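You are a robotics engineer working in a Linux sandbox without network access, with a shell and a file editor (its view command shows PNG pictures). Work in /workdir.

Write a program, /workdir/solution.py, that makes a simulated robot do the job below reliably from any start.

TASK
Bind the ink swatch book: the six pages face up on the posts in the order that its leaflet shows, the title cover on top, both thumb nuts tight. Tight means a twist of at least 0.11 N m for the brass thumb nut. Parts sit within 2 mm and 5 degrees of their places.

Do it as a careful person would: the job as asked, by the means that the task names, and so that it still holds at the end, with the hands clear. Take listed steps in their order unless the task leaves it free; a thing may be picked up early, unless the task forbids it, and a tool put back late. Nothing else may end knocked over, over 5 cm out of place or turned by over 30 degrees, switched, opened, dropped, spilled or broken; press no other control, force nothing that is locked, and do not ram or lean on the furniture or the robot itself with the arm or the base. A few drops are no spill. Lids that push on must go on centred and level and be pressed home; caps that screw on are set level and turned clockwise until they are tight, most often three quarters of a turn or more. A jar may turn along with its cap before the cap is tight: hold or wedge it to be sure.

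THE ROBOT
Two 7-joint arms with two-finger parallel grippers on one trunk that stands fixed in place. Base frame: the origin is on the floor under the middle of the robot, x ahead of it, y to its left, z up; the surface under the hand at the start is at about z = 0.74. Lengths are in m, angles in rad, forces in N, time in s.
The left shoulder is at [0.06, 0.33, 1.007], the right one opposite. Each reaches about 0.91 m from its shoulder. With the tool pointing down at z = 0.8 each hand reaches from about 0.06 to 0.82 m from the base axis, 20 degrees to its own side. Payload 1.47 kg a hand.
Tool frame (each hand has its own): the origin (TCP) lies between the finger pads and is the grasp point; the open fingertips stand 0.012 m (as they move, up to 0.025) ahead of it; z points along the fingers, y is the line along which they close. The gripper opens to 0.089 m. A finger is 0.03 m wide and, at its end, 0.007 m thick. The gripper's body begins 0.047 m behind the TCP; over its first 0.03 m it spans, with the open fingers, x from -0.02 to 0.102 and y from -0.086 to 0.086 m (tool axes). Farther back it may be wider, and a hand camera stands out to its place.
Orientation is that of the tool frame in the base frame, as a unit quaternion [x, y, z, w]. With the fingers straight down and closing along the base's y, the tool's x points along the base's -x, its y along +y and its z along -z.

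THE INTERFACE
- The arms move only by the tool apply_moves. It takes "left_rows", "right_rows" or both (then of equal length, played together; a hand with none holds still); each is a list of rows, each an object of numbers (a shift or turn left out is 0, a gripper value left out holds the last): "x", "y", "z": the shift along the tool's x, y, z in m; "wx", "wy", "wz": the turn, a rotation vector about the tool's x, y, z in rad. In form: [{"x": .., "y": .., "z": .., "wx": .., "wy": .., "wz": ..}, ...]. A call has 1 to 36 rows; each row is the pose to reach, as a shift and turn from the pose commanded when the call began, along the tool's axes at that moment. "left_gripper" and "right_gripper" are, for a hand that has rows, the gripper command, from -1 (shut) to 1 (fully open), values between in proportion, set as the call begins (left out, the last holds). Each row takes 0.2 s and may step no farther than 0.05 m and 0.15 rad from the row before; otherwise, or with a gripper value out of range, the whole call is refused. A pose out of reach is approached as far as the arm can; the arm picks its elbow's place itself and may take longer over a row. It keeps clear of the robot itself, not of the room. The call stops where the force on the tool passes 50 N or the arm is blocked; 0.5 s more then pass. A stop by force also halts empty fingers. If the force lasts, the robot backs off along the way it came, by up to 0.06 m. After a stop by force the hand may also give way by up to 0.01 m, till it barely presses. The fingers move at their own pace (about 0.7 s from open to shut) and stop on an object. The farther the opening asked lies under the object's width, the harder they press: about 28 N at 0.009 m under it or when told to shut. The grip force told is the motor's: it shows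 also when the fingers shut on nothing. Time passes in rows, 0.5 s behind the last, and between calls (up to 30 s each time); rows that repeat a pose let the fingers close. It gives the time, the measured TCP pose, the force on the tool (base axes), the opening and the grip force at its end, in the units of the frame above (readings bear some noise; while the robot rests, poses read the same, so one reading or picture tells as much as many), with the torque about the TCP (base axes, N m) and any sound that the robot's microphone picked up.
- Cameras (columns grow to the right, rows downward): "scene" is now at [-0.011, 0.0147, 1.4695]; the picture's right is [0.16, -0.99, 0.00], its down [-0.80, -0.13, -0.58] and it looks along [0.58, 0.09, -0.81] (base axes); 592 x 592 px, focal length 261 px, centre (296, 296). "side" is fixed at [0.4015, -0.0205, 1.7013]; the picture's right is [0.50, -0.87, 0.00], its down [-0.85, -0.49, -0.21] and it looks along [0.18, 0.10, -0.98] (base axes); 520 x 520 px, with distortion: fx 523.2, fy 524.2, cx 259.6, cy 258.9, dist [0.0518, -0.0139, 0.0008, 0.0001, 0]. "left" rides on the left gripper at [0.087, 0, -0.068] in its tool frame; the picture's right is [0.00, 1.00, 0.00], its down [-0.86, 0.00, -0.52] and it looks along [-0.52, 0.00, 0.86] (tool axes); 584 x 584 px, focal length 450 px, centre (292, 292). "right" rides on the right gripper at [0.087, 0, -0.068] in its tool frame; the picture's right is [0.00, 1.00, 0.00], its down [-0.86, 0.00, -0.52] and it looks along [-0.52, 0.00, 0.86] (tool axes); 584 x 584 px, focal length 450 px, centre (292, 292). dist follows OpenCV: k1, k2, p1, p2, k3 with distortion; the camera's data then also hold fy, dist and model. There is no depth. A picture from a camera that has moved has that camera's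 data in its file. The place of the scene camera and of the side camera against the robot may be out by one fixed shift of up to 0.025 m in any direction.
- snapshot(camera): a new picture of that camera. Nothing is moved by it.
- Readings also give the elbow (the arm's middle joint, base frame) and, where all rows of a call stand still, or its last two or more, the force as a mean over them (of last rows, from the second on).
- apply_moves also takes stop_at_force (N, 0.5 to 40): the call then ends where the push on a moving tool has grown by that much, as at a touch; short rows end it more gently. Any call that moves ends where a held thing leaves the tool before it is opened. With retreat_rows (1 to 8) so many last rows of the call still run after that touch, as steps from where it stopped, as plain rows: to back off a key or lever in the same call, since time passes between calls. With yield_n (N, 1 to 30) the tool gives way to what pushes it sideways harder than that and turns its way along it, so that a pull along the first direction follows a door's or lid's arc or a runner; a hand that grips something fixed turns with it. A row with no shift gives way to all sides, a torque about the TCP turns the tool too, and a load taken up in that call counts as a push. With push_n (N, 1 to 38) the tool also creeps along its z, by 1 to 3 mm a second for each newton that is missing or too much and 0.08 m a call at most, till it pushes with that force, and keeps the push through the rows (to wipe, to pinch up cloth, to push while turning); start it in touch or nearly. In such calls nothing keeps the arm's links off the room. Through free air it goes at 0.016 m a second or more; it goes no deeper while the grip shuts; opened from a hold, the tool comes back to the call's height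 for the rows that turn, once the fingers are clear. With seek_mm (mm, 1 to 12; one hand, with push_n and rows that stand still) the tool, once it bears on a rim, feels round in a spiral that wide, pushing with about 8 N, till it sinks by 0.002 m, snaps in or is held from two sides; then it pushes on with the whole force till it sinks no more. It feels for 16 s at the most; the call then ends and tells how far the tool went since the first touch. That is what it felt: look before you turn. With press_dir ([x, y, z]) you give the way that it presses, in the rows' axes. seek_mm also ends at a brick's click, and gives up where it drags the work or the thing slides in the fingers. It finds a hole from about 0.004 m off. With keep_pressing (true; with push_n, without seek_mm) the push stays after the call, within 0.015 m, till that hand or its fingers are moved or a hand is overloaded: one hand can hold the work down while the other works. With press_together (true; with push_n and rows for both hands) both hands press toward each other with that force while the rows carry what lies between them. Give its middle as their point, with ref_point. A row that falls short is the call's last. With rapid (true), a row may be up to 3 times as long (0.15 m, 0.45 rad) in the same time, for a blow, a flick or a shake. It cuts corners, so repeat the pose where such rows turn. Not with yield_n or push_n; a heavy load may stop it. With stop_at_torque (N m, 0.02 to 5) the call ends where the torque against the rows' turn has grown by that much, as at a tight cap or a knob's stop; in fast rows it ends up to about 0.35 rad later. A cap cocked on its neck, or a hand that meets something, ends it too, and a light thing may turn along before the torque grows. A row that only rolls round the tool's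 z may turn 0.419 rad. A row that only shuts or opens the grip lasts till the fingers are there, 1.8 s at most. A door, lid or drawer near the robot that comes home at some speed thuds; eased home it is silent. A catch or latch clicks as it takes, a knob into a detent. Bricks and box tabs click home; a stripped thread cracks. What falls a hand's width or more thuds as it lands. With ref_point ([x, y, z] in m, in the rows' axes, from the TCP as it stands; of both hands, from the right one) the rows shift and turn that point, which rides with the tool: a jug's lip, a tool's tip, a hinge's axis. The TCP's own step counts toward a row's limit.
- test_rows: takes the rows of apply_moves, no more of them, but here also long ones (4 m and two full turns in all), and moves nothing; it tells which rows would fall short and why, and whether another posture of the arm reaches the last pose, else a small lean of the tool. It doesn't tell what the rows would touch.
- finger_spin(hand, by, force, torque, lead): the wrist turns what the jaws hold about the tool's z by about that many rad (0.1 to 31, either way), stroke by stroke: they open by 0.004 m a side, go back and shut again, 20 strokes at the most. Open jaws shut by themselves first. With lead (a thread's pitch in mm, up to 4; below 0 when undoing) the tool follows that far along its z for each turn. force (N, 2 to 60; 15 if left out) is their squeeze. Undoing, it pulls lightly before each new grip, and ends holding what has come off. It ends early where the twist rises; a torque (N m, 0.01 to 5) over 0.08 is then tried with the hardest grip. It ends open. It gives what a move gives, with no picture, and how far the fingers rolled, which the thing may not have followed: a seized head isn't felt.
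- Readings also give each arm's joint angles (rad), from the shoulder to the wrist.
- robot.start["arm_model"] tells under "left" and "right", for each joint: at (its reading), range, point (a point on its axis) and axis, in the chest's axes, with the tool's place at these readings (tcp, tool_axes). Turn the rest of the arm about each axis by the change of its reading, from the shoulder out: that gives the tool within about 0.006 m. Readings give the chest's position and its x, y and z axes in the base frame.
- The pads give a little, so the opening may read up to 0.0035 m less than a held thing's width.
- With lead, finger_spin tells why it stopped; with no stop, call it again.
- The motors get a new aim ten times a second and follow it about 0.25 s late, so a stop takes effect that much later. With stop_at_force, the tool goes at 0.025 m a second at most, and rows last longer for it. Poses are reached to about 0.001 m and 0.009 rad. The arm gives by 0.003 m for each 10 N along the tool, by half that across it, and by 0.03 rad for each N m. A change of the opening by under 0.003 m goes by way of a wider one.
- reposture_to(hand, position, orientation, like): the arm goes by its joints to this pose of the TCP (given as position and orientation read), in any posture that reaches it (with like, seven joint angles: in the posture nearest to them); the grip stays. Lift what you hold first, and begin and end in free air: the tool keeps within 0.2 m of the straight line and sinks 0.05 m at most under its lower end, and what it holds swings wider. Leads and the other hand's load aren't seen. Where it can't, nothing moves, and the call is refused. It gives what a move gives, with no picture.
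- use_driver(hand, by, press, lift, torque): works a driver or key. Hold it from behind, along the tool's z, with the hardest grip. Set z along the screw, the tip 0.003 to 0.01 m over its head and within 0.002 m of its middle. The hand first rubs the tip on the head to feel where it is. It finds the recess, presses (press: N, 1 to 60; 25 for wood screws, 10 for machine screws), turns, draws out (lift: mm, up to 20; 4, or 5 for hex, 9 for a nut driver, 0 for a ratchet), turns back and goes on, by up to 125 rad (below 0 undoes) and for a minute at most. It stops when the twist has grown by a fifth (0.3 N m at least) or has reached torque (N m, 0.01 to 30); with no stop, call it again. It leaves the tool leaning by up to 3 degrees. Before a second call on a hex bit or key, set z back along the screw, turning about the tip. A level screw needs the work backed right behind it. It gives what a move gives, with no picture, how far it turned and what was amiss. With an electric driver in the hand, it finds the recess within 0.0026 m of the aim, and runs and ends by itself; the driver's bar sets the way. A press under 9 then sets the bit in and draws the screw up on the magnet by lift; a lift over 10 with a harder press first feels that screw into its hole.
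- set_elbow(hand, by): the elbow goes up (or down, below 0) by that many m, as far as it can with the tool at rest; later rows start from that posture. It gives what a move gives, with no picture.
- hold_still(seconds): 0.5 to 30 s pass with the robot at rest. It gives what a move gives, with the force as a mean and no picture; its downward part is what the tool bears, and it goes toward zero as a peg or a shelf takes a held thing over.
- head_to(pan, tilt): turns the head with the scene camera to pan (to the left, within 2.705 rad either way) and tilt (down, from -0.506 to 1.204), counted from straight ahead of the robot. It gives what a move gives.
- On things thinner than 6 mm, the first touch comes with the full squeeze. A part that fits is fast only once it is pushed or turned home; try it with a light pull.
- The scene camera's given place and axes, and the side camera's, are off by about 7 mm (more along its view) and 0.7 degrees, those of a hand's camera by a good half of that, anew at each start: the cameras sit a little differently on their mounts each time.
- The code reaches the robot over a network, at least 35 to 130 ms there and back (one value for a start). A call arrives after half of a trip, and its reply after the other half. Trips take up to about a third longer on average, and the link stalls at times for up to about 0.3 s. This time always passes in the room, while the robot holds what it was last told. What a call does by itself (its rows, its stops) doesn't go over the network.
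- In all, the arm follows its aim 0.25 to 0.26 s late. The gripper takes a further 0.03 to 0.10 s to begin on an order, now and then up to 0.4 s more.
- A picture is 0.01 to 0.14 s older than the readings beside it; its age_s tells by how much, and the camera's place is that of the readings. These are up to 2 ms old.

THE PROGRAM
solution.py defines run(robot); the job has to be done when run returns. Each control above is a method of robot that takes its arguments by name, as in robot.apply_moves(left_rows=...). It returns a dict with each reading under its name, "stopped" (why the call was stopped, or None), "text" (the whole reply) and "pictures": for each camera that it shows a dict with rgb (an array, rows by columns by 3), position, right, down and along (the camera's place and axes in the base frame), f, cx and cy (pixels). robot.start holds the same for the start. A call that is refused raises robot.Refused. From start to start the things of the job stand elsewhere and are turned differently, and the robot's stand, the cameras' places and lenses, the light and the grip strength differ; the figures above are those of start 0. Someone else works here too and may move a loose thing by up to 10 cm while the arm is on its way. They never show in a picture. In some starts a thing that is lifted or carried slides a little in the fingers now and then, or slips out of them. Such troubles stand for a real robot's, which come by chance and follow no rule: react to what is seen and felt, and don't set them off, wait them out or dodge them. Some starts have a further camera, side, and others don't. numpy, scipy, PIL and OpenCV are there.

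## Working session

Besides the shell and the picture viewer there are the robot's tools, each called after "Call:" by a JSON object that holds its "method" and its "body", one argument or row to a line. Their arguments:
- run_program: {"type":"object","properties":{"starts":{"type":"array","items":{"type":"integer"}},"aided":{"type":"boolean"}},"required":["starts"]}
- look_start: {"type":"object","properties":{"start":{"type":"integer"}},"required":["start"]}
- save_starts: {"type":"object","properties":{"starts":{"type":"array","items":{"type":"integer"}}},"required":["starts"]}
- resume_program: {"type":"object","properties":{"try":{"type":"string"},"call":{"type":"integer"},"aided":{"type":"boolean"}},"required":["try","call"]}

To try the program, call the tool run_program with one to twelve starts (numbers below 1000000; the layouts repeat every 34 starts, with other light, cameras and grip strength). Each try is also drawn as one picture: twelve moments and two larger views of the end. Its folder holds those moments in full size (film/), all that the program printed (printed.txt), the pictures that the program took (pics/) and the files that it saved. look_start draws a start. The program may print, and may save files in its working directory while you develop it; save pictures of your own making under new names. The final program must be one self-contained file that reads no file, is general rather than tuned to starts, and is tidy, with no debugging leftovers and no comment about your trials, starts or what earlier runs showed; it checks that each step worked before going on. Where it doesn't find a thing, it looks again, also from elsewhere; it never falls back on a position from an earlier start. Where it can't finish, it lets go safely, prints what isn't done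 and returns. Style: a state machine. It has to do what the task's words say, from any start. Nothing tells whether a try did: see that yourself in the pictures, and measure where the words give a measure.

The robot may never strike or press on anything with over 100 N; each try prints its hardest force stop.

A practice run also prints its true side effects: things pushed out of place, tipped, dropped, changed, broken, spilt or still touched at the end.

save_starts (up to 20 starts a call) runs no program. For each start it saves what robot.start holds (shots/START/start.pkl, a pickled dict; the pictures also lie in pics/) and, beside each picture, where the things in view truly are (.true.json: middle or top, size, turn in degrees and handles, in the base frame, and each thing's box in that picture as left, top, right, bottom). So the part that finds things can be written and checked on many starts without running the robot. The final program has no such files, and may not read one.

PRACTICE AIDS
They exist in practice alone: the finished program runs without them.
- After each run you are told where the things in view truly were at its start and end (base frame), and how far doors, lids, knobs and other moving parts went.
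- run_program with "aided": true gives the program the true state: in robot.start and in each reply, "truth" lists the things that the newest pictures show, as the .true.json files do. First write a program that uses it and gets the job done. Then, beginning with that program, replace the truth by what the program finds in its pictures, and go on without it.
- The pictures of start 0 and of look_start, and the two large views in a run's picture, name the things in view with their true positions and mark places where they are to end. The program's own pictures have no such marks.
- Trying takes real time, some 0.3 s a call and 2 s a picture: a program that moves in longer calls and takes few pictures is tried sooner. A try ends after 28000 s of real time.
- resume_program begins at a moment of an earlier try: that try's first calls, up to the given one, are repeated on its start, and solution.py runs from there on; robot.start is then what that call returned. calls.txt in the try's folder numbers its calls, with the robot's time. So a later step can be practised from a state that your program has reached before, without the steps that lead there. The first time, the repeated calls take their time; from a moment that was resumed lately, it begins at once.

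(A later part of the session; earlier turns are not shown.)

```bash
cd /workdir; ls -la . src dev runs; cat src/a_head.py
```

```text
.:
total 52
drwxr-xr-x  8 agent agent  4096 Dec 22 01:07 .
drwxr-xr-x 22 root  root   4096 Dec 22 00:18 ..
drwxr-xr-x  2 agent agent  4096 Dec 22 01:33 dev
drwxr-xr-x  2 agent agent  4096 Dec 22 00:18 pics
drwxr-xr-x 22 agent agent  4096 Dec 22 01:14 runs
drwxr-xr-x 42 agent agent  4096 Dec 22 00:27 shots
-rw-r--r--  1 agent agent 17014 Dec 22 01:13 solution.py
drwxr-xr-x  2 agent agent  4096 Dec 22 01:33 src
drwxr-xr-x  3 agent agent  4096 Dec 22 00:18 start0

dev:
total 3192
drwxr-xr-x 2 agent agent    4096 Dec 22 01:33 .
drwxr-xr-x 8 agent agent    4096 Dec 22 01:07 ..
-rw-r--r-- 1 agent agent    2808 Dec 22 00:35 ba0.py
-rw-r--r-- 1 agent agent     565 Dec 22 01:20 cache_009_start12.pkl
-rw-r--r-- 1 agent agent     565 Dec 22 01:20 cache_009_start18.pkl
-rw-r--r-- 1 agent agent     565 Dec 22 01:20 cache_010_start37.pkl
-rw-r--r-- 1 agent agent     565 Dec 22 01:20 cache_010_start41.pkl
-rw-r--r-- 1 agent agent     565 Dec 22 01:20 cache_010_start44.pkl
-rw-r--r-- 1 agent agent     565 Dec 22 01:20 cache_010_start48.pkl
-rw-r--r-- 1 agent agent     565 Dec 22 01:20 cache_010_start49.pkl
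-rw-r--r-- 1 agent agent     565 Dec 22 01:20 cache_010_start55.pkl
-rw-r--r-- 1 agent agent     565 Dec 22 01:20 cache_010_start57.pkl
-rw-r--r-- 1 agent agent     565 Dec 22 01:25 cache_010_start60.pkl
-rw-r--r-- 1 agent agent     565 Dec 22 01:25 cache_010_start62.pkl
-rw-r--r-- 1 agent agent     565 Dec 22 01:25 cache_010_start63.pkl
-rw-r--r-- 1 agent agent     565 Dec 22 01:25 cache_010_start64.pkl
-rw-r--r-- 1 agent agent     565 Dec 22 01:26 cache_010_start65.pkl
-rw-r--r-- 1 agent agent     216 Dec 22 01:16 data.py
-rw-r--r-- 1 agent agent    1480 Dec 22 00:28 ex1.py
-rw-r--r-- 1 agent agent     998 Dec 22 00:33 ex2.py
-rw-r--r-- 1 agent agent    1440 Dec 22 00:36 ex3.py
-rw-r--r-- 1 agent agent    1975 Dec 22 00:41 ex4.py
-rw-r--r-- 1 agent agent    2419 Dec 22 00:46 ex5.py
-rw-r--r-- 1 agent agent    2645 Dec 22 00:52 ex6.py
-rw-r--r-- 1 agent agent    2315 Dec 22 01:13 ex7.py
-rw-r--r-- 1 agent agent     731 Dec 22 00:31 kin.py
-rw-r--r-- 1 agent agent    2280 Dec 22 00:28 lib0.py
-rw-r--r-- 1 agent agent    6023 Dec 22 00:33 lib1.py
-rw-r--r-- 1 agent agent    1619 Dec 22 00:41 lib2.py
-rw-r--r-- 1 agent agent 1574390 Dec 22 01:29 m1.png
-rw-r--r-- 1 agent agent 1509579 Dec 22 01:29 m2.png
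-rw-r--r-- 1 agent agent    1894 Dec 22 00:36 meas.py
-rw-r--r-- 1 agent agent     804 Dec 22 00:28 mont.py
-rw-r--r-- 1 agent agent    2649 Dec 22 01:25 off.py
-rw-r--r-- 1 agent agent     389 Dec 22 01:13 recs.py
-rw-r--r-- 1 agent agent     443 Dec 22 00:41 snaps.py
-rw-r--r-- 1 agent agent     557 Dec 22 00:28 summ.py
-rw-r--r-- 1 agent agent    1029 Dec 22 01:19 t_cal.py
-rw-r--r-- 1 agent agent    1143 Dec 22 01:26 t_dim.py
-rw-r--r-- 1 agent agent     962 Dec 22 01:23 t_find.py
-rw-r--r-- 1 agent agent     947 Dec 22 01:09 t_leaf.py
-rw-r--r-- 1 agent agent    1068 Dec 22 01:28 t_nut.py
-rw-r--r-- 1 agent agent    2829 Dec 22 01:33 t_plan.py
-rw-r--r-- 1 agent agent     176 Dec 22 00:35 x0.npy

runs:
total 88
drwxr-xr-x 22 agent agent 4096 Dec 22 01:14 .
drwxr-xr-x  8 agent agent 4096 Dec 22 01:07 ..
drwxr-xr-x  4 agent agent 4096 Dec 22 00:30 003_start0
drwxr-xr-x  4 agent agent 4096 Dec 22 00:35 004_start0
drwxr-xr-x  4 agent agent 4096 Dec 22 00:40 005_start0
drwxr-xr-x  4 agent agent 4096 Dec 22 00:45 006_start1
drwxr-xr-x  4 agent agent 4096 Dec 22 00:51 007_start1
drwxr-xr-x  4 agent agent 4096 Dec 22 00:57 008_start34
drwxr-xr-x  4 agent agent 4096 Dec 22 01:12 009_start12
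drwxr-xr-x  4 agent agent 4096 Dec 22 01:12 009_start18
drwxr-xr-x  4 agent agent 4096 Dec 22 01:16 010_start37
drwxr-xr-x  4 agent agent 4096 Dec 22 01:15 010_start41
drwxr-xr-x  4 agent agent 4096 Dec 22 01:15 010_start44
drwxr-xr-x  4 agent agent 4096 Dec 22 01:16 010_start48
drwxr-xr-x  4 agent agent 4096 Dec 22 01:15 010_start49
drwxr-xr-x  4 agent agent 4096 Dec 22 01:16 010_start55
drwxr-xr-x  4 agent agent 4096 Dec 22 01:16 010_start57
drwxr-xr-x  4 agent agent 4096 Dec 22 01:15 010_start60
drwxr-xr-x  4 agent agent 4096 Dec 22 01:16 010_start62
drwxr-xr-x  4 agent agent 4096 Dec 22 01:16 010_start63
drwxr-xr-x  4 agent agent 4096 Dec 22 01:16 010_start64
drwxr-xr-x  4 agent agent 4096 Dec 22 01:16 010_start65

src:
total 76
drwxr-xr-x 2 agent agent  4096 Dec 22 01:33 .
drwxr-xr-x 8 agent agent  4096 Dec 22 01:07 ..
-rw-r--r-- 1 agent agent  6245 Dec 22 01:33 a_head.py
-rw-r--r-- 1 agent agent  8797 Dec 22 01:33 b_arm.py
-rw-r--r-- 1 agent agent 13820 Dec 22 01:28 c_view.py
-rw-r--r-- 1 agent agent  8093 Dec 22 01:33 d_sheet.py
-rw-r--r-- 1 agent agent  4969 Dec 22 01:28 e_nut.py
-rw-r--r-- 1 agent agent 14063 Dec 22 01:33 f_plan.py
"""Bind the ink swatch book: six pages in the leaflet's order, the title cover, two thumb nuts.

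The hand cameras are calibrated on the pages, every part is located by fitting its known shape to
pictures, and a state machine (class Binder) takes the parts one by one and checks each step.
Lengths are in m and angles in rad unless a name says otherwise.
"""
import collections
import functools
import itertools
import math

import cv2
import numpy as np
from scipy.spatial.transform import Rotation

# ---------------------------------------------------------------- the kit
PAGE_SIZE = (0.096, 0.052, 0.0024)
COVER_SIZE = (0.100, 0.056, 0.003)
BOARD_SIZE = (0.66, 0.25, 0.012)
BOARD_OFFSET = 0.035                       # from the nest to the board's middle, toward the posts
RISER_SIZE = (0.062, 0.022, 0.008)         # the block on which a sheet is laid out
HOLES = np.array([[-0.032, 0.017, 0.0], [0.032, 0.017, 0.0]])
HOLE_RADIUS = 0.003
POST_HEIGHT, POST_RADIUS, POST_TIP_RADIUS = 0.027, 0.00235, 0.0017
NEST_WALL, NEST_ARM = 0.0086, 0.024        # the corner blocks round the back cover
SWATCHES = [(0.00473, -0.02006, 0.01640, 0.00269, 0.25),                  # x0, y0, x1, y1, share of white
            (0.01816, -0.02006, 0.02987, 0.00269, 0.50),
            (0.03157, -0.02006, 0.04337, 0.00269, 0.75)]
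LABEL = (-0.0337, -0.021, 0.0337, 0.004)
INKS = ("red", "green", "teal", "blue", "purple", "black")
INK_HUES = (354, 125, 184, 216, 267)       # degrees; black has none
TITLE = "title"
LEAFLET_LEAN = math.radians(33)
NUT_RADIUS, NUT_DISC = 0.010, 0.008        # the knurled disc
NUT_FOOT = 0.007                           # from the middle of the disc down to the end of the collar
NUT_SOLIDS = ((0.0095, -0.0037, 0.0037), (0.0064, -0.0066, -0.0037))      # radius and z span between the chamfers
BORE_RADIUS = 0.0028
NUT_SLIDE = 0.0045                         # how far it slides down a post before the thread begins
THREAD_PITCH_MM = 0.8
NUT_TORQUE = 0.16                          # N m, with a margin over the 0.11 that counts as tight

# ---------------------------------------------------------------- the robot
HANDS = ("left", "right")
TABLE_GUESS = 0.74
MAX_OPENING = 0.089
FINGER_WIDTH, FINGER_THICKNESS = 0.030, 0.007
CAMERA_PLACE = np.array([0.087, 0.0, -0.068])
CAMERA_TILT = math.atan2(0.517, 0.856)
CAMERA_AXES = np.array([[0.0, -math.cos(CAMERA_TILT), -math.sin(CAMERA_TILT)],
                        [1.0, 0.0, 0.0],
                        [0.0, -math.sin(CAMERA_TILT), math.cos(CAMERA_TILT)]])
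UP = np.array([0.0, 0.0, 1.0])
DEG = math.pi / 180


# ---------------------------------------------------------------- geometry
def wrap(angle):
    return (angle + math.pi) % (2 * math.pi) - math.pi


def unit(v):
    return v / np.maximum(np.linalg.norm(v, axis=-1, keepdims=True), 1e-12)


def turn(vector):
    return cv2.Rodrigues(np.asarray(vector, float))[0]


def turn_vector(R):
    return Rotation.from_matrix(R).as_rotvec()


def swing(a, b):
    """The shortest rotation that takes the direction a to b."""
    axis = np.cross(a, b)
    return turn(unit(axis) * math.atan2(np.linalg.norm(axis), float(a @ b)))


def upright_along(axis):
    """Axes whose z is the given unit vector."""
    return turn(UP * math.atan2(axis[1], axis[0])) @ turn([0, slope(axis), 0])


def slope(direction):
    """The angle between a unit vector and the vertical."""
    return math.acos(np.clip(direction[2], -1, 1))


def heading(angle):
    return np.array([math.cos(angle), math.sin(angle), 0.0])


def downward(yaw, pitch=0.0, roll=0.0):
    """Tool axes with the fingers down. At yaw 0 the camera is on the robot's side; pitch lowers it."""
    return turn(UP * yaw) @ np.diag([-1.0, 1.0, -1.0]) @ turn([0, -pitch, 0]) @ turn([roll, 0, 0])


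class Pose:
    """A rigid placement: position p and axes R (columns)."""

    def __init__(self, p, R=None):
        self.p = np.array(p, float)
        self.R = np.eye(3) if R is None else np.array(R, float)

    def __matmul__(self, other):
        return Pose(self.p + self.R @ other.p, self.R @ other.R)

    def inverse(self):
        return Pose(-self.R.T @ self.p, self.R.T)

    def place(self, points):
        return np.asarray(points) @ self.R.T + self.p

    def local(self, points):
        return (np.asarray(points) - self.p) @ self.R

    def shifted(self, by):
        return Pose(self.p + by, self.R)

    def raised(self, by):
        return self.shifted(UP * by)

    def nudged(self, step):
        """Shifted by step[:3] and turned by step[3:6] about its own origin, in its parent's axes."""
        return Pose(self.p + step[:3], turn(step[3:6]) @ self.R)

    @property
    def yaw(self):
        return math.atan2(self.R[1, 0], self.R[0, 0])

    @property
    def tilt(self):
        return slope(self.R[:, 2])


def level(p, yaw=0.0):
    return Pose(p, turn(UP * yaw))


MOUNT = Pose(CAMERA_PLACE, CAMERA_AXES)


def tip_reach(opening):
    """How far the fingertips stand ahead of the TCP."""
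    return float(np.interp(opening, [0, 0.02, 0.035, 0.052, 0.06, 0.07, 0.089],
                           [0.0244, 0.0253, 0.0246, 0.0228, 0.0212, 0.0186, 0.0123]))


def sheet_size(name):
    return COVER_SIZE if name == TITLE else PAGE_SIZE


def grid(xs, ys, zs):
    return np.array(list(itertools.product(xs, ys, zs)), float)


@functools.lru_cache(maxsize=64)
def finger_points(opening):
    """Points on the ends of both fingers, in the tool frame."""
    tip, inner = tip_reach(opening), opening / 2
    across = np.linspace(-FINGER_WIDTH / 2, FINGER_WIDTH / 2, 11)
    ends = grid(across, inner + np.linspace(0, FINGER_THICKNESS, 3), [tip])
    sides = grid(across[[0, 5, 10]], [inner, inner + FINGER_THICKNESS], tip - np.array([0.004, 0.008, 0.016, 0.03]))
    backs = grid(across[[2, 5, 8]], [inner + 0.012], tip - np.array([0.016, 0.03]))
    one = np.vstack([ends, sides, backs])
    return np.vstack([one, one * [1, -1, 1]])


BODY_POINTS = np.vstack([
    grid([-0.02, 0.02], np.linspace(-0.07, 0.07, 7), [-0.03, -0.077]),
    grid([0.04, 0.07, 0.104], [-0.028, 0.0, 0.028], [-0.047, -0.085]),
    grid([-0.04, 0.04], [-0.05, 0.0, 0.05], [-0.075, -0.11, -0.15]),
    grid([-0.055, 0.055], [-0.06, 0.0, 0.06], [-0.2, -0.25, -0.3]),
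])
```

```bash
cd /workdir; cat src/b_arm.py
```

```text
# ---------------------------------------------------------------- the arms
class Kinematics:
    """One arm's chain, solved with the elbow up in the plane through shoulder and wrist."""

    def __init__(self, model, chest):
        self.at = np.array(model["at"], float)
        self.limits = np.array(model["range"], float)
        self.points = chest.place(model["point"])
        self.axes = unit(np.array(model["axis"], float)) @ chest.R.T
        self.tool = chest @ Pose(model["tcp"], np.array(model["tool_axes"], float).T)
        self.shoulder = self.points[0]
        self.sign = np.sign(self.axes[0, 2])
        self.wrist_back = float(self.tool.R[:, 2] @ (self.tool.p - self.points[5]))
        self.straight = min(np.linspace(0, 1, 101), key=lambda q: -np.linalg.norm(
            self.forward([0, 0, 0, q, 0, 0, 0])[1][5] - self.shoulder))

    def forward(self, joints):
        moved, points, axes = Pose(np.zeros(3)), [], []
        for point, axis, angle in zip(self.points, self.axes, np.asarray(joints) - self.at):
            points.append(moved.place(point))
            axes.append(moved.R @ axis)
            R = turn(axis * angle)
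            moved = moved @ Pose(point - R @ point, R)
        return moved @ self.tool, np.array(points), np.array(axes)

    def azimuth(self, pose):
        wrist = pose.p - self.wrist_back * pose.R[:, 2] - self.shoulder
        return math.atan2(wrist[1], wrist[0])

    def solve(self, pose):
        """Joint angles for a tool pose, or None if it is out of reach or at a joint's limit."""
        if np.linalg.norm(pose.p - self.wrist_back * pose.R[:, 2] - self.shoulder) > 0.73:
            return None
        azimuth = self.azimuth(pose)
        joints = np.array([self.sign * azimuth, 0.5, 0, 1.6, 0, 1.0, self.sign * wrap(azimuth - pose.yaw)])
        free = [0, 1, 3, 4, 5, 6]
        for _ in range(25):
            tool, points, axes = self.forward(joints)
            error = np.r_[pose.p - tool.p, 0.3 * cv2.Rodrigues(pose.R @ tool.R.T)[0].ravel()]
            if np.linalg.norm(error) < 2e-4:
                joints[6] = wrap(joints[6])
                inside = np.all((joints > self.limits[:, 0] + 0.2) & (joints < self.limits[:, 1] - 0.2))
                return joints if inside and joints[3] > self.straight + 0.2 else None
            J = np.r_[np.cross(axes, tool.p - points).T, 0.3 * axes.T][:, free]
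            step = np.linalg.solve(J.T @ J + 1e-4 * np.eye(6), J.T @ error)
            joints[free] += step * min(1.0, 0.5 / np.abs(step).max())
        return None

    def strain(self, joints):
        """0 for an easy posture, about 1 for one that is stretched or near a limit or a singularity."""
        return (max(0.0, 1 - (joints[3] - self.straight - 0.2) / 0.35) + max(0.0, 1 - abs(joints[5]) / 0.4)
                + max(0.0, abs(joints[6]) - 2.5) + max(0.0, abs(joints[4]) - 1.6))

    def spin_and_lean(self, pose):
        """Split an orientation into a lean and a yaw that is counted within the last joint's range."""
        lean = swing(-UP, pose.R[:, 2])
        upright = lean.T @ pose.R
        middle = self.azimuth(pose) + math.pi
        return middle + wrap(math.atan2(-upright[1, 0], -upright[0, 0]) - middle), turn_vector(lean)


class Trouble(Exception):
    """A step did not go as planned."""


class Hand:
    """Moves and pictures of one hand. Poses are kept in the frame in which its camera reports."""

    def __init__(self, rig, name):
        self.rig, self.name = rig, name
        start = rig.reading
        chest = Pose(start["chest position"], np.array(start["chest axes"], float).T)
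        self.kinematics = Kinematics(start["arm_model"][name], chest)
        self.mount_error = Pose(np.zeros(3))
        self.frame_error = np.zeros(3)
        self.offset = np.zeros(3)
        self.pictured = None
        self.parking = Pose([0.30, self.kinematics.shoulder[1], 1.02], downward(math.pi))

    @property
    def other(self):
        return next(hand for hand in self.rig.hands if hand is not self)

    def read(self, what):
        return self.rig.reading[f"{self.name}_{what}"]

    @property
    def opening(self):
        return self.read("opening")

    @property
    def pose(self):
        if self.pictured is not None:
            return self.pictured
        return Pose(self.read("position") - self.offset, Rotation.from_quat(self.read("orientation")).as_matrix())

    def look(self):
        view = View(self.rig.robot.snapshot(camera=self.name)["pictures"][self.name], self)
        self.pictured = view.tool
        self.offset += 0.4 * (self.read("position") - self.pictured.p - self.offset)
        return view

    def act(self, control, **arguments):
        self.pictured = None
        return self.rig.act(control, **arguments)

    def play(self, poses, opening=None, **options):
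        """Run through the poses, one a row. Returns why the move was stopped, or None."""
        start, rows = self.pose, []
        for pose in poses:
            row = np.r_[start.local(pose.p), turn_vector(start.R.T @ pose.R)]
            rows.append(dict(zip(("x", "y", "z", "wx", "wy", "wz"), row.tolist())))
        options[f"{self.name}_rows"] = rows
        if opening is not None:
            options[f"{self.name}_gripper"] = float(np.clip(2 * opening / MAX_OPENING - 1, -1, 1))
        return self.act("apply_moves", **options)["stopped"]

    def between(self, start, goal, step):
        """Poses along a straight line; the hand turns the way that the last joint allows."""
        (yaw0, lean0), (yaw1, lean1) = (self.kinematics.spin_and_lean(pose) for pose in (start, goal))
        angle = math.hypot(yaw1 - yaw0, np.linalg.norm(lean1 - lean0))
        count = max(1, math.ceil(np.linalg.norm(goal.p - start.p) / step), math.ceil(angle / 0.135))
        return [Pose(start.p + t * (goal.p - start.p),
                     turn(lean0 + t * (lean1 - lean0)) @ downward(yaw0 + t * (yaw1 - yaw0)))
                for t in np.arange(1, count + 1) / count]

    def move(self, *goals, step=0.04, settle=1, opening=None, **options):
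        """Go through the goals on straight lines. Returns why the move was stopped, or None."""
        poses = [self.pose]
        for goal in goals:
            poses += self.between(poses[-1], goal, step)
        poses = poses[1:] + [poses[-1]] * settle
        while poses:
            start = self.pose
            count = next((i for i, pose in enumerate(poses[:36])
                          if np.linalg.norm(turn_vector(start.R.T @ pose.R)) > 2.8), 36)
            if np.linalg.norm(poses[0].p - start.p) > 0.049 or np.linalg.norm(turn_vector(start.R.T @ poses[0].R)) > 0.148:
                return "the arm fell short of its way"
            stopped = self.play(poses[:count], opening, **options)
            if stopped:
                return stopped
            poses, opening = poses[count:], None
        return None

    def travel(self, goal, height, opening=None):
        """Go to a pose through free air, with the TCP at least at the given height on the way."""
        start = self.pose
        corners = [Pose([*pose.p[:2], height], pose.R) for pose in (start, goal) if pose.p[2] < height - 0.002]
        if np.linalg.norm(goal.p[:2] - start.p[:2]) < 0.008 and np.linalg.norm(turn_vector(start.R.T @ goal.R)) < 0.1:
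            corners = []
        stopped = self.move(*corners, goal, opening=opening)
        if stopped:
            raise Trouble(stopped)
        joints = self.kinematics.solve(goal)
        if joints is not None:
            elbow = self.kinematics.forward(joints)[1][3]
            if np.linalg.norm(self.read("elbow") - elbow) > 0.09:
                self.act("set_elbow", hand=self.name, by=float(max(0.005, elbow[2] - self.read("elbow")[2])))
        for _ in range(2):
            miss = np.linalg.norm(self.pose.p - goal.p) + 0.1 * np.linalg.norm(turn_vector(self.pose.R.T @ goal.R))
            if miss < 0.005:
                return
            self.move(goal)
        if miss > 0.02:
            raise Trouble("the arm does not get to its place")

    def set_opening(self, opening, **options):
        return self.play([self.pose], opening, **options)

    def reposture(self, goal):
        joints = self.kinematics.solve(goal)
        self.act("reposture_to", hand=self.name, position=goal.p.tolist(),
                 orientation=Rotation.from_matrix(goal.R).as_quat().tolist(), like=joints.tolist())


class Rig:
    """The robot and its latest readings."""

    def __init__(self, robot):
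        self.robot = robot
        self.reading = robot.start
        self.hands = [Hand(self, name) for name in HANDS]

    def act(self, control, **arguments):
        self.reading = {**self.reading, **getattr(self.robot, control)(**arguments)}
        return self.reading
```

```bash
cd /workdir; cat src/c_view.py
```

```text
# ---------------------------------------------------------------- pictures
def sample(image, pixels):
    """Bilinear values of an image at pixel positions of any shape (..., 2)."""
    flat = np.asarray(pixels, np.float32).reshape(-1, 2)
    count = len(flat)
    flat = np.vstack([flat, np.zeros((1024 - count % 1024, 2), np.float32)]).reshape(-1, 1024, 2)
    values = cv2.remap(image, flat, None, cv2.INTER_LINEAR, borderMode=cv2.BORDER_REPLICATE)
    return values.reshape(-1, *image.shape[2:])[:count].reshape(np.shape(pixels)[:-1] + image.shape[2:])


def blur(image, sigma):
    return cv2.GaussianBlur(image, (0, 0), sigma)


class View:
    """One picture of a hand camera, with the means to go between pixels and places."""

    def __init__(self, picture, hand):
        self.hand = hand
        self.opening = hand.opening
        self.rgb = blur(np.asarray(picture["rgb"], np.float32)[..., :3], 0.6)
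        red, green, blue = np.moveaxis(np.log(self.rgb + 8), 2, 0)
        glare = np.clip((self.rgb[..., 0] - 240) / 12, 0, 1) * np.clip((green - blue) / 0.12, 0, 1)
        self.brass = np.maximum(1.6 * green - 0.6 * red - blue, np.where(glare > 0, 0.6 * glare, -1)).astype(np.float32)
        self.warmth = blur(red - blue, 1.0)
        u, _, vt = np.linalg.svd(np.column_stack([picture["right"], picture["down"], picture["along"]]))
        self.reported = Pose(picture["position"], u @ vt)
        self.focal = np.array([picture["f"], picture.get("fy", picture["f"])], float)
        self.centre = np.array([picture["cx"], picture["cy"]], float) - 0.5
        self.clear = self.mask_fingers()

    @property
    def tool(self):
        return self.reported.shifted(self.hand.frame_error) @ MOUNT.inverse()

    @property
    def camera(self):
        return self.reported.shifted(self.hand.frame_error) @ self.hand.mount_error

    def mask_fingers(self):
        clear = np.zeros(self.rgb.shape[:2], np.uint8)
        clear[4:-4, 4:-4] = 1
        tip, inner = tip_reach(self.opening), self.opening / 2
        for side in (-1, 1):
            hull = np.vstack([grid([-0.016, 0.016], [inner - 0.001, inner + 0.008], [tip + 0.001, tip - 0.03]),
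                              grid([-0.018, 0.018], [inner - 0.001, inner + 0.03], [tip - 0.04, -0.06])])
            pixels = self.pixels(self.tool.place(hull * [1, side, 1]))
            cv2.fillConvexPoly(clear, cv2.convexHull(pixels.round().astype(np.int32)), 0)
        return clear

    def pixels(self, points):
        local = self.camera.local(points)
        return local[..., :2] / np.maximum(local[..., 2:], 0.01) * self.focal + self.centre

    def rays(self, pixels):
        flat = (np.asarray(pixels) - self.centre) / self.focal
        return unit(np.concatenate([flat, np.ones_like(flat[..., :1])], axis=-1) @ self.camera.R.T)

    def on_level(self, pixels, z):
        rays, origin = self.rays(pixels), self.camera.p
        return origin + rays * (z - origin[2]) / np.minimum(rays[..., 2:], -1e-3)

    def shows(self, points):
        return sample(self.clear, self.pixels(points)) > 0

    def flatten(self, image, plane, size, step):
        """The image as it lies on a plane: columns along the plane's x, rows along its y, centred on its origin."""
        camera = self.camera
        corner = plane.place([-(size[0] - 1) * step / 2, -(size[1] - 1) * step / 2, 0])
        lens = np.array([[self.focal[0], 0, self.centre[0]], [0, self.focal[1], self.centre[1]], [0, 0, 1]])
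        warp = lens @ camera.R.T @ np.column_stack([plane.R[:, 0] * step, plane.R[:, 1] * step, corner - camera.p])
        return cv2.warpPerspective(image, warp, size, flags=cv2.INTER_LINEAR | cv2.WARP_INVERSE_MAP)


# ---------------------------------------------------------------- fitting shapes to pictures
BRIGHTER, DARKER, BRASS, DIFFERENT = range(4)
PRINT, HOLE, OUTLINE, METAL = range(4)
FIT_TOLERANCE = np.array([1.0, 1.0, 1.0, 1.3])      # pixels, for each kind of edge


class Edges:
    """Points on a part's edges, each with the directions along the edge and across it from inside to outside.

    inside tells how the inside looks against the outside. Edges of one kind share an offset in the fit,
    which takes up the effect of blur and shading.
    """

    def __init__(self, points, along, across, inside, kind):
        self.points = np.asarray(points, float).reshape(-1, 3)
        self.along, self.across = (np.broadcast_to(v, self.points.shape) for v in (along, across))
        self.inside, self.kind = (np.broadcast_to(v, len(self.points)) for v in (inside, kind))

    def fields(self):
        return self.points, self.along, self.across, self.inside, self.kind

    def __add__(self, other):
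        return Edges(*(np.concatenate(pair) for pair in zip(self.fields(), other.fields())))

    def __getitem__(self, keep):
        return Edges(*(field[keep] for field in self.fields()))

    def facing(self, eye):
        return np.sum(self.across * (eye - self.points), axis=1) > 0

    def silhouette(self, eye, thickness):
        """For the top outline of a slab: on the sides that face the eye, the lower edge instead."""
        return Edges(self.points - np.outer(self.facing(eye), UP * thickness), *self.fields()[1:])


def line_edges(a, b, across, inside, kind, spacing=0.002):
    run = np.subtract(b, a)
    return Edges(np.linspace(a, b, max(2, round(np.linalg.norm(run) / spacing))), unit(run), across, inside, kind)


def box_edges(x0, y0, x1, y1, inside, kind, corner=0.0015):
    return (line_edges([x0 + corner, y0, 0], [x1 - corner, y0, 0], [0, -1, 0], inside, kind)
            + line_edges([x0 + corner, y1, 0], [x1 - corner, y1, 0], [0, 1, 0], inside, kind)
            + line_edges([x0, y0 + corner, 0], [x0, y1 - corner, 0], [-1, 0, 0], inside, kind)
            + line_edges([x1, y0 + corner, 0], [x1, y1 - corner, 0], [1, 0, 0], inside, kind))


def ring(count):
    angles = np.arange(count) * 2 * math.pi / count
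    return np.column_stack([np.cos(angles), np.sin(angles), np.zeros(count)])


def ring_edges(centre, radius, count, inside, kind):
    return Edges(np.add(centre, radius * ring(count)), np.cross(UP, ring(count)), ring(count), inside, kind)


def wall_edges(foot, height, radius, eye, inside, kind, spacing=0.0012):
    """The two sides of an upright cylinder as they are seen from the eye."""
    side = unit(np.cross(UP, eye - foot))
    one, other = (line_edges(foot + s * radius, foot + s * radius + UP * height, s, inside, kind, spacing) for s in (side, -side))
    return one + other


class Part:
    """A thing with a known shape. slack says how far a fit may take it from its anchor (shifts, then turns)."""

    def __init__(self, pose, slack):
        self.pose, self.anchor, self.slack = pose, pose, np.array(slack, float)
        self.support = 0.0                 # the share of its edges in view that the last fit found
        self.seen = 0.0                    # the share of its edges that was in view

    def edges(self, eye):
        """The edges that show from this point; both in the part's own frame."""
        raise NotImplementedError


class Match:
    """The edges of one part as found in one picture, within reach (pixels) of where they are expected."""

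    def __init__(self, part, view, reach):
        self.part, self.view = part, view
        edges = part.edges(part.pose.local(view.camera.p))
        self.total = len(edges.points)
        edges = edges[view.shows(part.pose.place(edges.points))]
        self.points, self.kind = edges.points, edges.kind
        pixels, along, across = (view.pixels(part.pose.place(edges.points + 1e-4 * way)) for way in (0, edges.along, edges.across))
        along = unit(along - pixels)
        self.normal = along[:, ::-1] * [1, -1]
        self.normal *= np.sign(np.sum(self.normal * (across - pixels), axis=1))[:, None]
        steps = np.arange(-reach - 1.5, reach + 1.51, 0.5)
        lines = pixels[:, None] + steps[:, None] * self.normal[:, None]
        colour, brass = (sum(sample(image, lines + k * along[:, None]) for k in (-1, 0, 1)) / 3 for image in (view.rgb, view.brass))
        fall = (colour[:, :-4] - colour[:, 4:]) / (colour.mean(axis=(1, 2))[:, None, None] + 15)
        brass_fall = 0.6 * (brass[:, :-4] - brass[:, 4:])
        inside = edges.inside[:, None]
        response = np.select([inside == BRIGHTER, inside == DARKER, inside == BRASS], [fall.mean(axis=2), -fall.mean(axis=2), brass_fall],
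                             np.sqrt((fall ** 2).mean(axis=2) + 0.3 * brass_fall ** 2))
        steps = steps[2:-2]
        peaks = (response[:, 1:-1] >= response[:, :-2]) & (response[:, 1:-1] >= response[:, 2:])
        merit = peaks * np.clip(response[:, 1:-1], 0, None) ** 0.5 * np.exp(-(steps[1:-1] / reach) ** 2)
        best, rows = merit.argmax(axis=1) + 1, np.arange(len(pixels))
        before, top, after = (response[rows, best + k] for k in (-1, 0, 1))
        shift = steps[best] + np.clip(0.25 * (before - after) / np.minimum(before - 2 * top + after, -1e-6), -0.5, 0.5)
        self.found = pixels + shift[:, None] * self.normal
        self.weight = np.clip((top - 0.02) / 0.06, 0, 1) * (merit[rows, best - 1] > 0)

    def linearise(self):
        """Residuals in pixels, and how they change as the part and as the camera's mount is moved."""
        camera, points = self.view.camera, self.part.pose.place(self.points)
        seen = camera.local(points)
        normal = self.normal * self.view.focal / seen[:, 2:]
        gradient = np.column_stack([normal, -np.sum(normal * seen[:, :2], axis=1) / seen[:, 2]])
        by_mount = -np.column_stack([gradient, np.cross(seen, gradient)])
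        gradient = gradient @ camera.R.T
        by_part = np.column_stack([gradient, np.cross(points - self.part.pose.p, gradient)])
        return np.sum(self.normal * (self.view.pixels(points) - self.found), axis=1), by_part, by_mount


def adjust(parts, matches, widths, calibrate=None):
    """Robust least squares on matched edges: moves the parts, and the camera mount of the hand to calibrate."""
    count = 6 * len(parts)
    growth = np.zeros(4)
    stiffness = np.r_[np.concatenate([part.slack for part in parts]), [0.02 if calibrate else 1e-8] * 6, [0.1] * 4] ** -2.0
    for width in widths:
        strayed = [np.r_[part.pose.p - part.anchor.p, turn_vector(part.pose.R @ part.anchor.R.T)] for part in parts]
        H, g = np.diag(stiffness), stiffness * np.r_[np.concatenate(strayed), np.zeros(6), growth]
        for match in matches:
            residual, by_part, by_mount = match.linearise()
            residual = residual + growth[match.kind]
            weight = match.weight / (1 + (residual / width) ** 2) ** 2
            J = np.column_stack([by_part, by_mount, np.eye(4)[match.kind]])
            index = np.r_[6 * parts.index(match.part) + np.arange(6), count + np.arange(10)]
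            H[np.ix_(index, index)] += J.T @ (J * weight[:, None])
            g[index] += J.T @ (weight * residual)
        scale = np.diag(H) ** -0.5
        step = -scale * np.linalg.solve(H * scale * scale[:, None], g * scale)
        for part, own in zip(parts, step[:count].reshape(-1, 6)):
            part.pose = part.pose.nudged(own)
        if calibrate:
            calibrate.mount_error = calibrate.mount_error @ Pose(step[count:count + 3], turn(step[count + 3:count + 6]))
        growth += step[-4:]
    for part in parts:
        own = [match for match in matches if match.part is part]
        hits = sum(np.sum((np.abs(match.linearise()[0] + growth[match.kind]) < FIT_TOLERANCE[match.kind]) & (match.weight > 0.3)) for match in own)
        part.support = hits / max(sum(len(match.points) for match in own), 20)
        part.seen = max((len(match.points) / match.total for match in own), default=0.0)


def fit(parts, views, reaches=(8, 5, 3, 2), calibrate=None):
    """Move the parts till their edges lie on those in the pictures."""
    for reach in reaches:
        matches = [Match(part, view, reach) for part in parts for view in views]
        adjust(parts, matches, (reach, 0.5 * reach, 0.3 * reach), calibrate)


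def match_pattern(view, image, plane, extent, pattern, step, least, most, turns=range(0, 360, 10)):
    """Places on a plane where the image resembles a pattern of that pixel size: poses of its middle, best first."""
    size, found = (round(extent / step),) * 2, []
    for angle in turns:
        turned = plane @ level([0, 0, 0], angle * DEG)
        flat = view.flatten(image, turned, size, step)
        score = cv2.matchTemplate(flat, pattern, cv2.TM_CCOEFF_NORMED)
        for row, column in np.argwhere((score > least) & (score >= cv2.dilate(score, np.ones((9, 9), np.uint8)))):
            middle = (np.array([column, row]) + (np.array(pattern.shape[::-1]) - size[0]) / 2) * step
            pose = Pose(turned.place([*middle, 0]), turned.R)
            if flat[row:row + pattern.shape[0], column:column + pattern.shape[1]].std() > 0.04 and view.shows(pose.p):
                found.append((score[row, column], pose))
    best = []
    for _, pose in sorted(found, key=lambda item: -item[0]):
        if all(np.linalg.norm(pose.p - other.p) > 0.015 or pose.R[:, 0] @ other.R[:, 0] < 0.5 for other in best):
            best.append(pose)
    return best[:most]


def paint(bounds, step, boxes):
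    """A pattern over bounds (x0, y0, x1, y1) from boxes (x0, y0, x1, y1, value), and the place of its middle."""
    x, y = np.meshgrid(np.arange(bounds[0], bounds[2], step), np.arange(bounds[1], bounds[3], step))
    pattern = np.zeros(x.shape, np.float32)
    for x0, y0, x1, y1, value in boxes:
        cover = np.clip(np.minimum(x - x0, x1 - x) / step + 0.5, 0, 1) * np.clip(np.minimum(y - y0, y1 - y) / step + 0.5, 0, 1)
        pattern += cover * (value - pattern)
    return blur(pattern, 0.7), np.array([x.mean(), y.mean(), 0.0])
```

```bash
cd /workdir; cat src/d_sheet.py
```

```text
# ---------------------------------------------------------------- the sheets, the posts and the leaflet
ON_A_LEVEL = (0.02, 0.02, 0.02, 0.003, 0.003, 0.3)
ANYHOW = (0.02, 0.02, 0.02, 0.2, 0.2, 0.3)
PATTERN_STEP = 0.0015


def hue_and_saturation(rgb):
    hsv = cv2.cvtColor(np.asarray(rgb, np.float32).reshape(-1, 1, 3), cv2.COLOR_RGB2HSV).reshape(np.shape(rgb))
    return hsv[..., 0], hsv[..., 1]


def nearest_ink(rgb):
    """For colours under white light: indexes into INKS, and whether a colour is near enough to its ink."""
    hue, saturation = hue_and_saturation(rgb)
    off = np.abs((hue[..., None] - np.array(INK_HUES) + 180) % 360 - 180)
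    grey = saturation < 0.33
    return np.where(grey, len(INK_HUES), off.argmin(axis=-1)), grey | (off.min(axis=-1) < 24)


class Sheet(Part):
    """A page or the title cover. Its origin is the middle of its printed face, its holes lie toward +y."""

    def __init__(self, name, pose, slack=ANYHOW):
        super().__init__(pose, slack)
        self.name = name
        self.size = sheet_size(name)
        self.face = ring_edges(HOLES[0], HOLE_RADIUS, 14, DARKER, HOLE) + ring_edges(HOLES[1], HOLE_RADIUS, 14, DARKER, HOLE)
        for box in [LABEL] if name == TITLE else SWATCHES:
            self.face += box_edges(*box[:4], BRIGHTER, PRINT)
        x, y = self.size[0] / 2, self.size[1] / 2
        self.outline = box_edges(-x, -y, x, y, DIFFERENT, OUTLINE, corner=0.005)

    def edges(self, eye):
        return self.face + self.outline.silhouette(eye, self.size[2])

    def colour(self, view, x0, y0, x1, y1):
        points = self.pose.place(grid(np.linspace(x0, x1, 9)[2:-2], np.linspace(y0, y1, 9)[2:-2], [0]))
        points = points[view.shows(points)]
        return np.median(sample(view.rgb, view.pixels(points)), axis=0) if len(points) else None

    def read_name(self, view):
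        """What this sheet is by its colour, with the palest swatch as the measure of white; None if that is unclear."""
        if self.name == TITLE:
            return TITLE
        ground, pale = self.colour(view, -0.04, 0.002, 0.04, 0.026), self.colour(view, *SWATCHES[-1][:4])
        if ground is None or pale is None:
            return None
        tint = SWATCHES[-1][4]
        index, near = nearest_ink(ground / np.maximum((pale - (1 - tint) * ground) / tint, 1))
        return INKS[index] if near else None


def refit_sheet(name, guess, views, slack=ANYHOW):
    """The sheet as the pictures show it near a guessed pose, or None."""
    best = None
    starts = [np.zeros(6)] + [sign * step for step in np.diag([0.005, 0.005, 0.005, 0.25, 0.2, 0.1]) for sign in (1, -1)]
    for tried, start in enumerate(starts):
        sheet = Sheet(name, guess, slack)
        sheet.pose = guess @ Pose(start[:3], turn(start[3:]))
        span = 0.004 * views[0].focal[0] / np.linalg.norm(guess.p - views[0].camera.p)
        fit([sheet], views, (max(span, 4), max(0.6 * span, 3), max(0.35 * span, 2), 2, 2))
        if best is None or sheet.support > best.support:
            best = sheet
        if best.support > 0.8 or (best.support < 0.25 and tried == 2):
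            break
    return best if best.support > 0.6 and best.seen > 0.55 else None


def find_sheets(view, plane, extent, title=True, pages=True):
    """The sheets that a picture shows on or near a level plane, by name."""
    image = blur(np.log(view.rgb.min(axis=2) + 20), 0.0006 * view.focal[0] / np.linalg.norm(plane.p - view.camera.p))
    kinds = [(INKS[0], 8, paint((0.0, -0.024, 0.047, 0.011), PATTERN_STEP, SWATCHES))] * pages
    kinds += [(TITLE, 4, paint((-0.046, -0.026, 0.046, 0.012), PATTERN_STEP, [(*LABEL, 1.0)]))] * title
    sheets = {}
    for kind, most, (pattern, middle) in kinds:
        for pose in match_pattern(view, image, plane, extent, pattern, PATTERN_STEP, 0.6, most):
            sheet = refit_sheet(kind, pose @ Pose(-middle), [view])
            name = sheet and sheet.read_name(view)
            if name and (name not in sheets or sheet.support > sheets[name].support):
                sheet.name, sheets[name] = name, sheet
    return sheets


class PostCover(Part):
    """The back cover in its nest, with a stack of some height on it. Its frame is like a sheet's."""

    def __init__(self, pose, slack, stack=0.0):
        super().__init__(pose, slack)
        self.stack = stack
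        x, y = COVER_SIZE[0] / 2, COVER_SIZE[1] / 2
        self.outline = box_edges(-x, -y, x, y, DIFFERENT, OUTLINE, corner=NEST_ARM - NEST_WALL + 0.002)

    def edges(self, eye):
        edges = self.outline.silhouette(eye, COVER_SIZE[2])
        if self.stack:
            edges = edges[edges.facing(eye)]
        for hole in HOLES:
            foot = hole + UP * self.stack
            tip = ring_edges(hole + UP * POST_HEIGHT, POST_TIP_RADIUS, 12, DIFFERENT, METAL)
            edges += wall_edges(foot + UP * 0.001, POST_HEIGHT - self.stack - 0.003, POST_RADIUS, eye, DIFFERENT, METAL)
            edges += tip[~tip.facing(eye)]
            if not self.stack:
                base = ring_edges(foot, POST_RADIUS, 12, DARKER, METAL)
                edges += base[base.facing(eye)]
        return edges


def find_cover(view, plane, extent):
    """The back cover with its posts as a picture shows it, or None."""
    x, y = COVER_SIZE[0] / 2, COVER_SIZE[1] / 2
    boxes = [(-x, -y, x, y, 1.0)]
    for sx, sy in itertools.product((-1, 1), repeat=2):
        xs, ys = (sorted(s * (v + NEST_WALL - np.array([0, NEST_ARM]))) for s, v in ((sx, x), (sy, y)))
        boxes.append((xs[0], ys[0], xs[1], ys[1], 1.0))
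    pattern, middle = paint((-0.068, -0.05, 0.068, 0.05), 0.002, boxes)
    covers = [PostCover(pose @ Pose(-middle), (0.02, 0.02, 0.001, 0.001, 0.001, 0.3))
              for pose in match_pattern(view, view.warmth, plane, extent, pattern, 0.002, 0.7, 4)]
    for cover in covers:
        fit([cover], [view], (5, 3, 2, 2))
    return max((cover for cover in covers if cover.support > 0.78 and cover.seen > 0.9), key=lambda c: c.support, default=None)


def read_leaflet(view, plane):
    """The inks in the order of the leaflet's steps, or None. Each step shows its new page as a patch of full colour."""
    size, step = (760, 280), 0.001
    flat, clear = view.flatten(view.rgb, plane, size, step), view.flatten(view.clear, plane, size, step) > 0
    brightness = flat.min(axis=2)
    if clear.mean() < 0.3:
        return None
    flat /= np.median(flat[clear & (brightness > np.percentile(brightness[clear], 85))], axis=0)
    index, near = nearest_ink(flat)
    full = clear & near & np.where(index == len(INK_HUES), flat.max(axis=2) < 0.42, flat.min(axis=2) < 0.42)
    patches = []
    for k in range(len(INKS)):
        mask = cv2.morphologyEx((full & (index == k)).astype(np.uint8), cv2.MORPH_CLOSE, np.ones((3, 3), np.uint8))
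        share = blur(cv2.erode(mask, np.ones((7, 7), np.uint8)).astype(np.float32), 9)
        patches.append((share.max(), *np.unravel_index(share.argmax(), share.shape)))
    strength, up, right = np.array(patches).T
    if strength.min() < max(0.2, 0.55 * np.median(strength)):
        return None
    downward_order = np.argsort(-up)
    row = np.empty(len(INKS))
    row[downward_order] = np.r_[0, np.cumsum(-np.diff(up[downward_order]) * step > 0.035)]
    return [INKS[k] for k in np.lexsort((right, row))]


def leaflet_foot(views, board):
    """How far from the board's middle, toward its far side, the leaflet's paper first shows on the table."""
    near, step, size = BOARD_SIZE[1] / 2 + 0.008, 0.002, (330, 100)
    strip = board @ Pose([0, near + size[1] * step / 2, -BOARD_SIZE[2]])
    firsts = []
    for view in views:
        clear, warmth = view.flatten(view.clear, strip, size, step) > 0, view.flatten(view.warmth, strip, size, step)
        if clear[:3].sum() > 150:
            paper = (clear & (warmth < np.median(warmth[:3][clear[:3]]) - 0.2)).astype(np.uint8)
            ends = cv2.erode(paper, np.ones((3, 15), np.uint8)).any(axis=1) | ~clear.any(axis=1)
            firsts.append(np.argmax(np.r_[ends, True]))
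    return near + (min(firsts, default=6) - 2) * step
```

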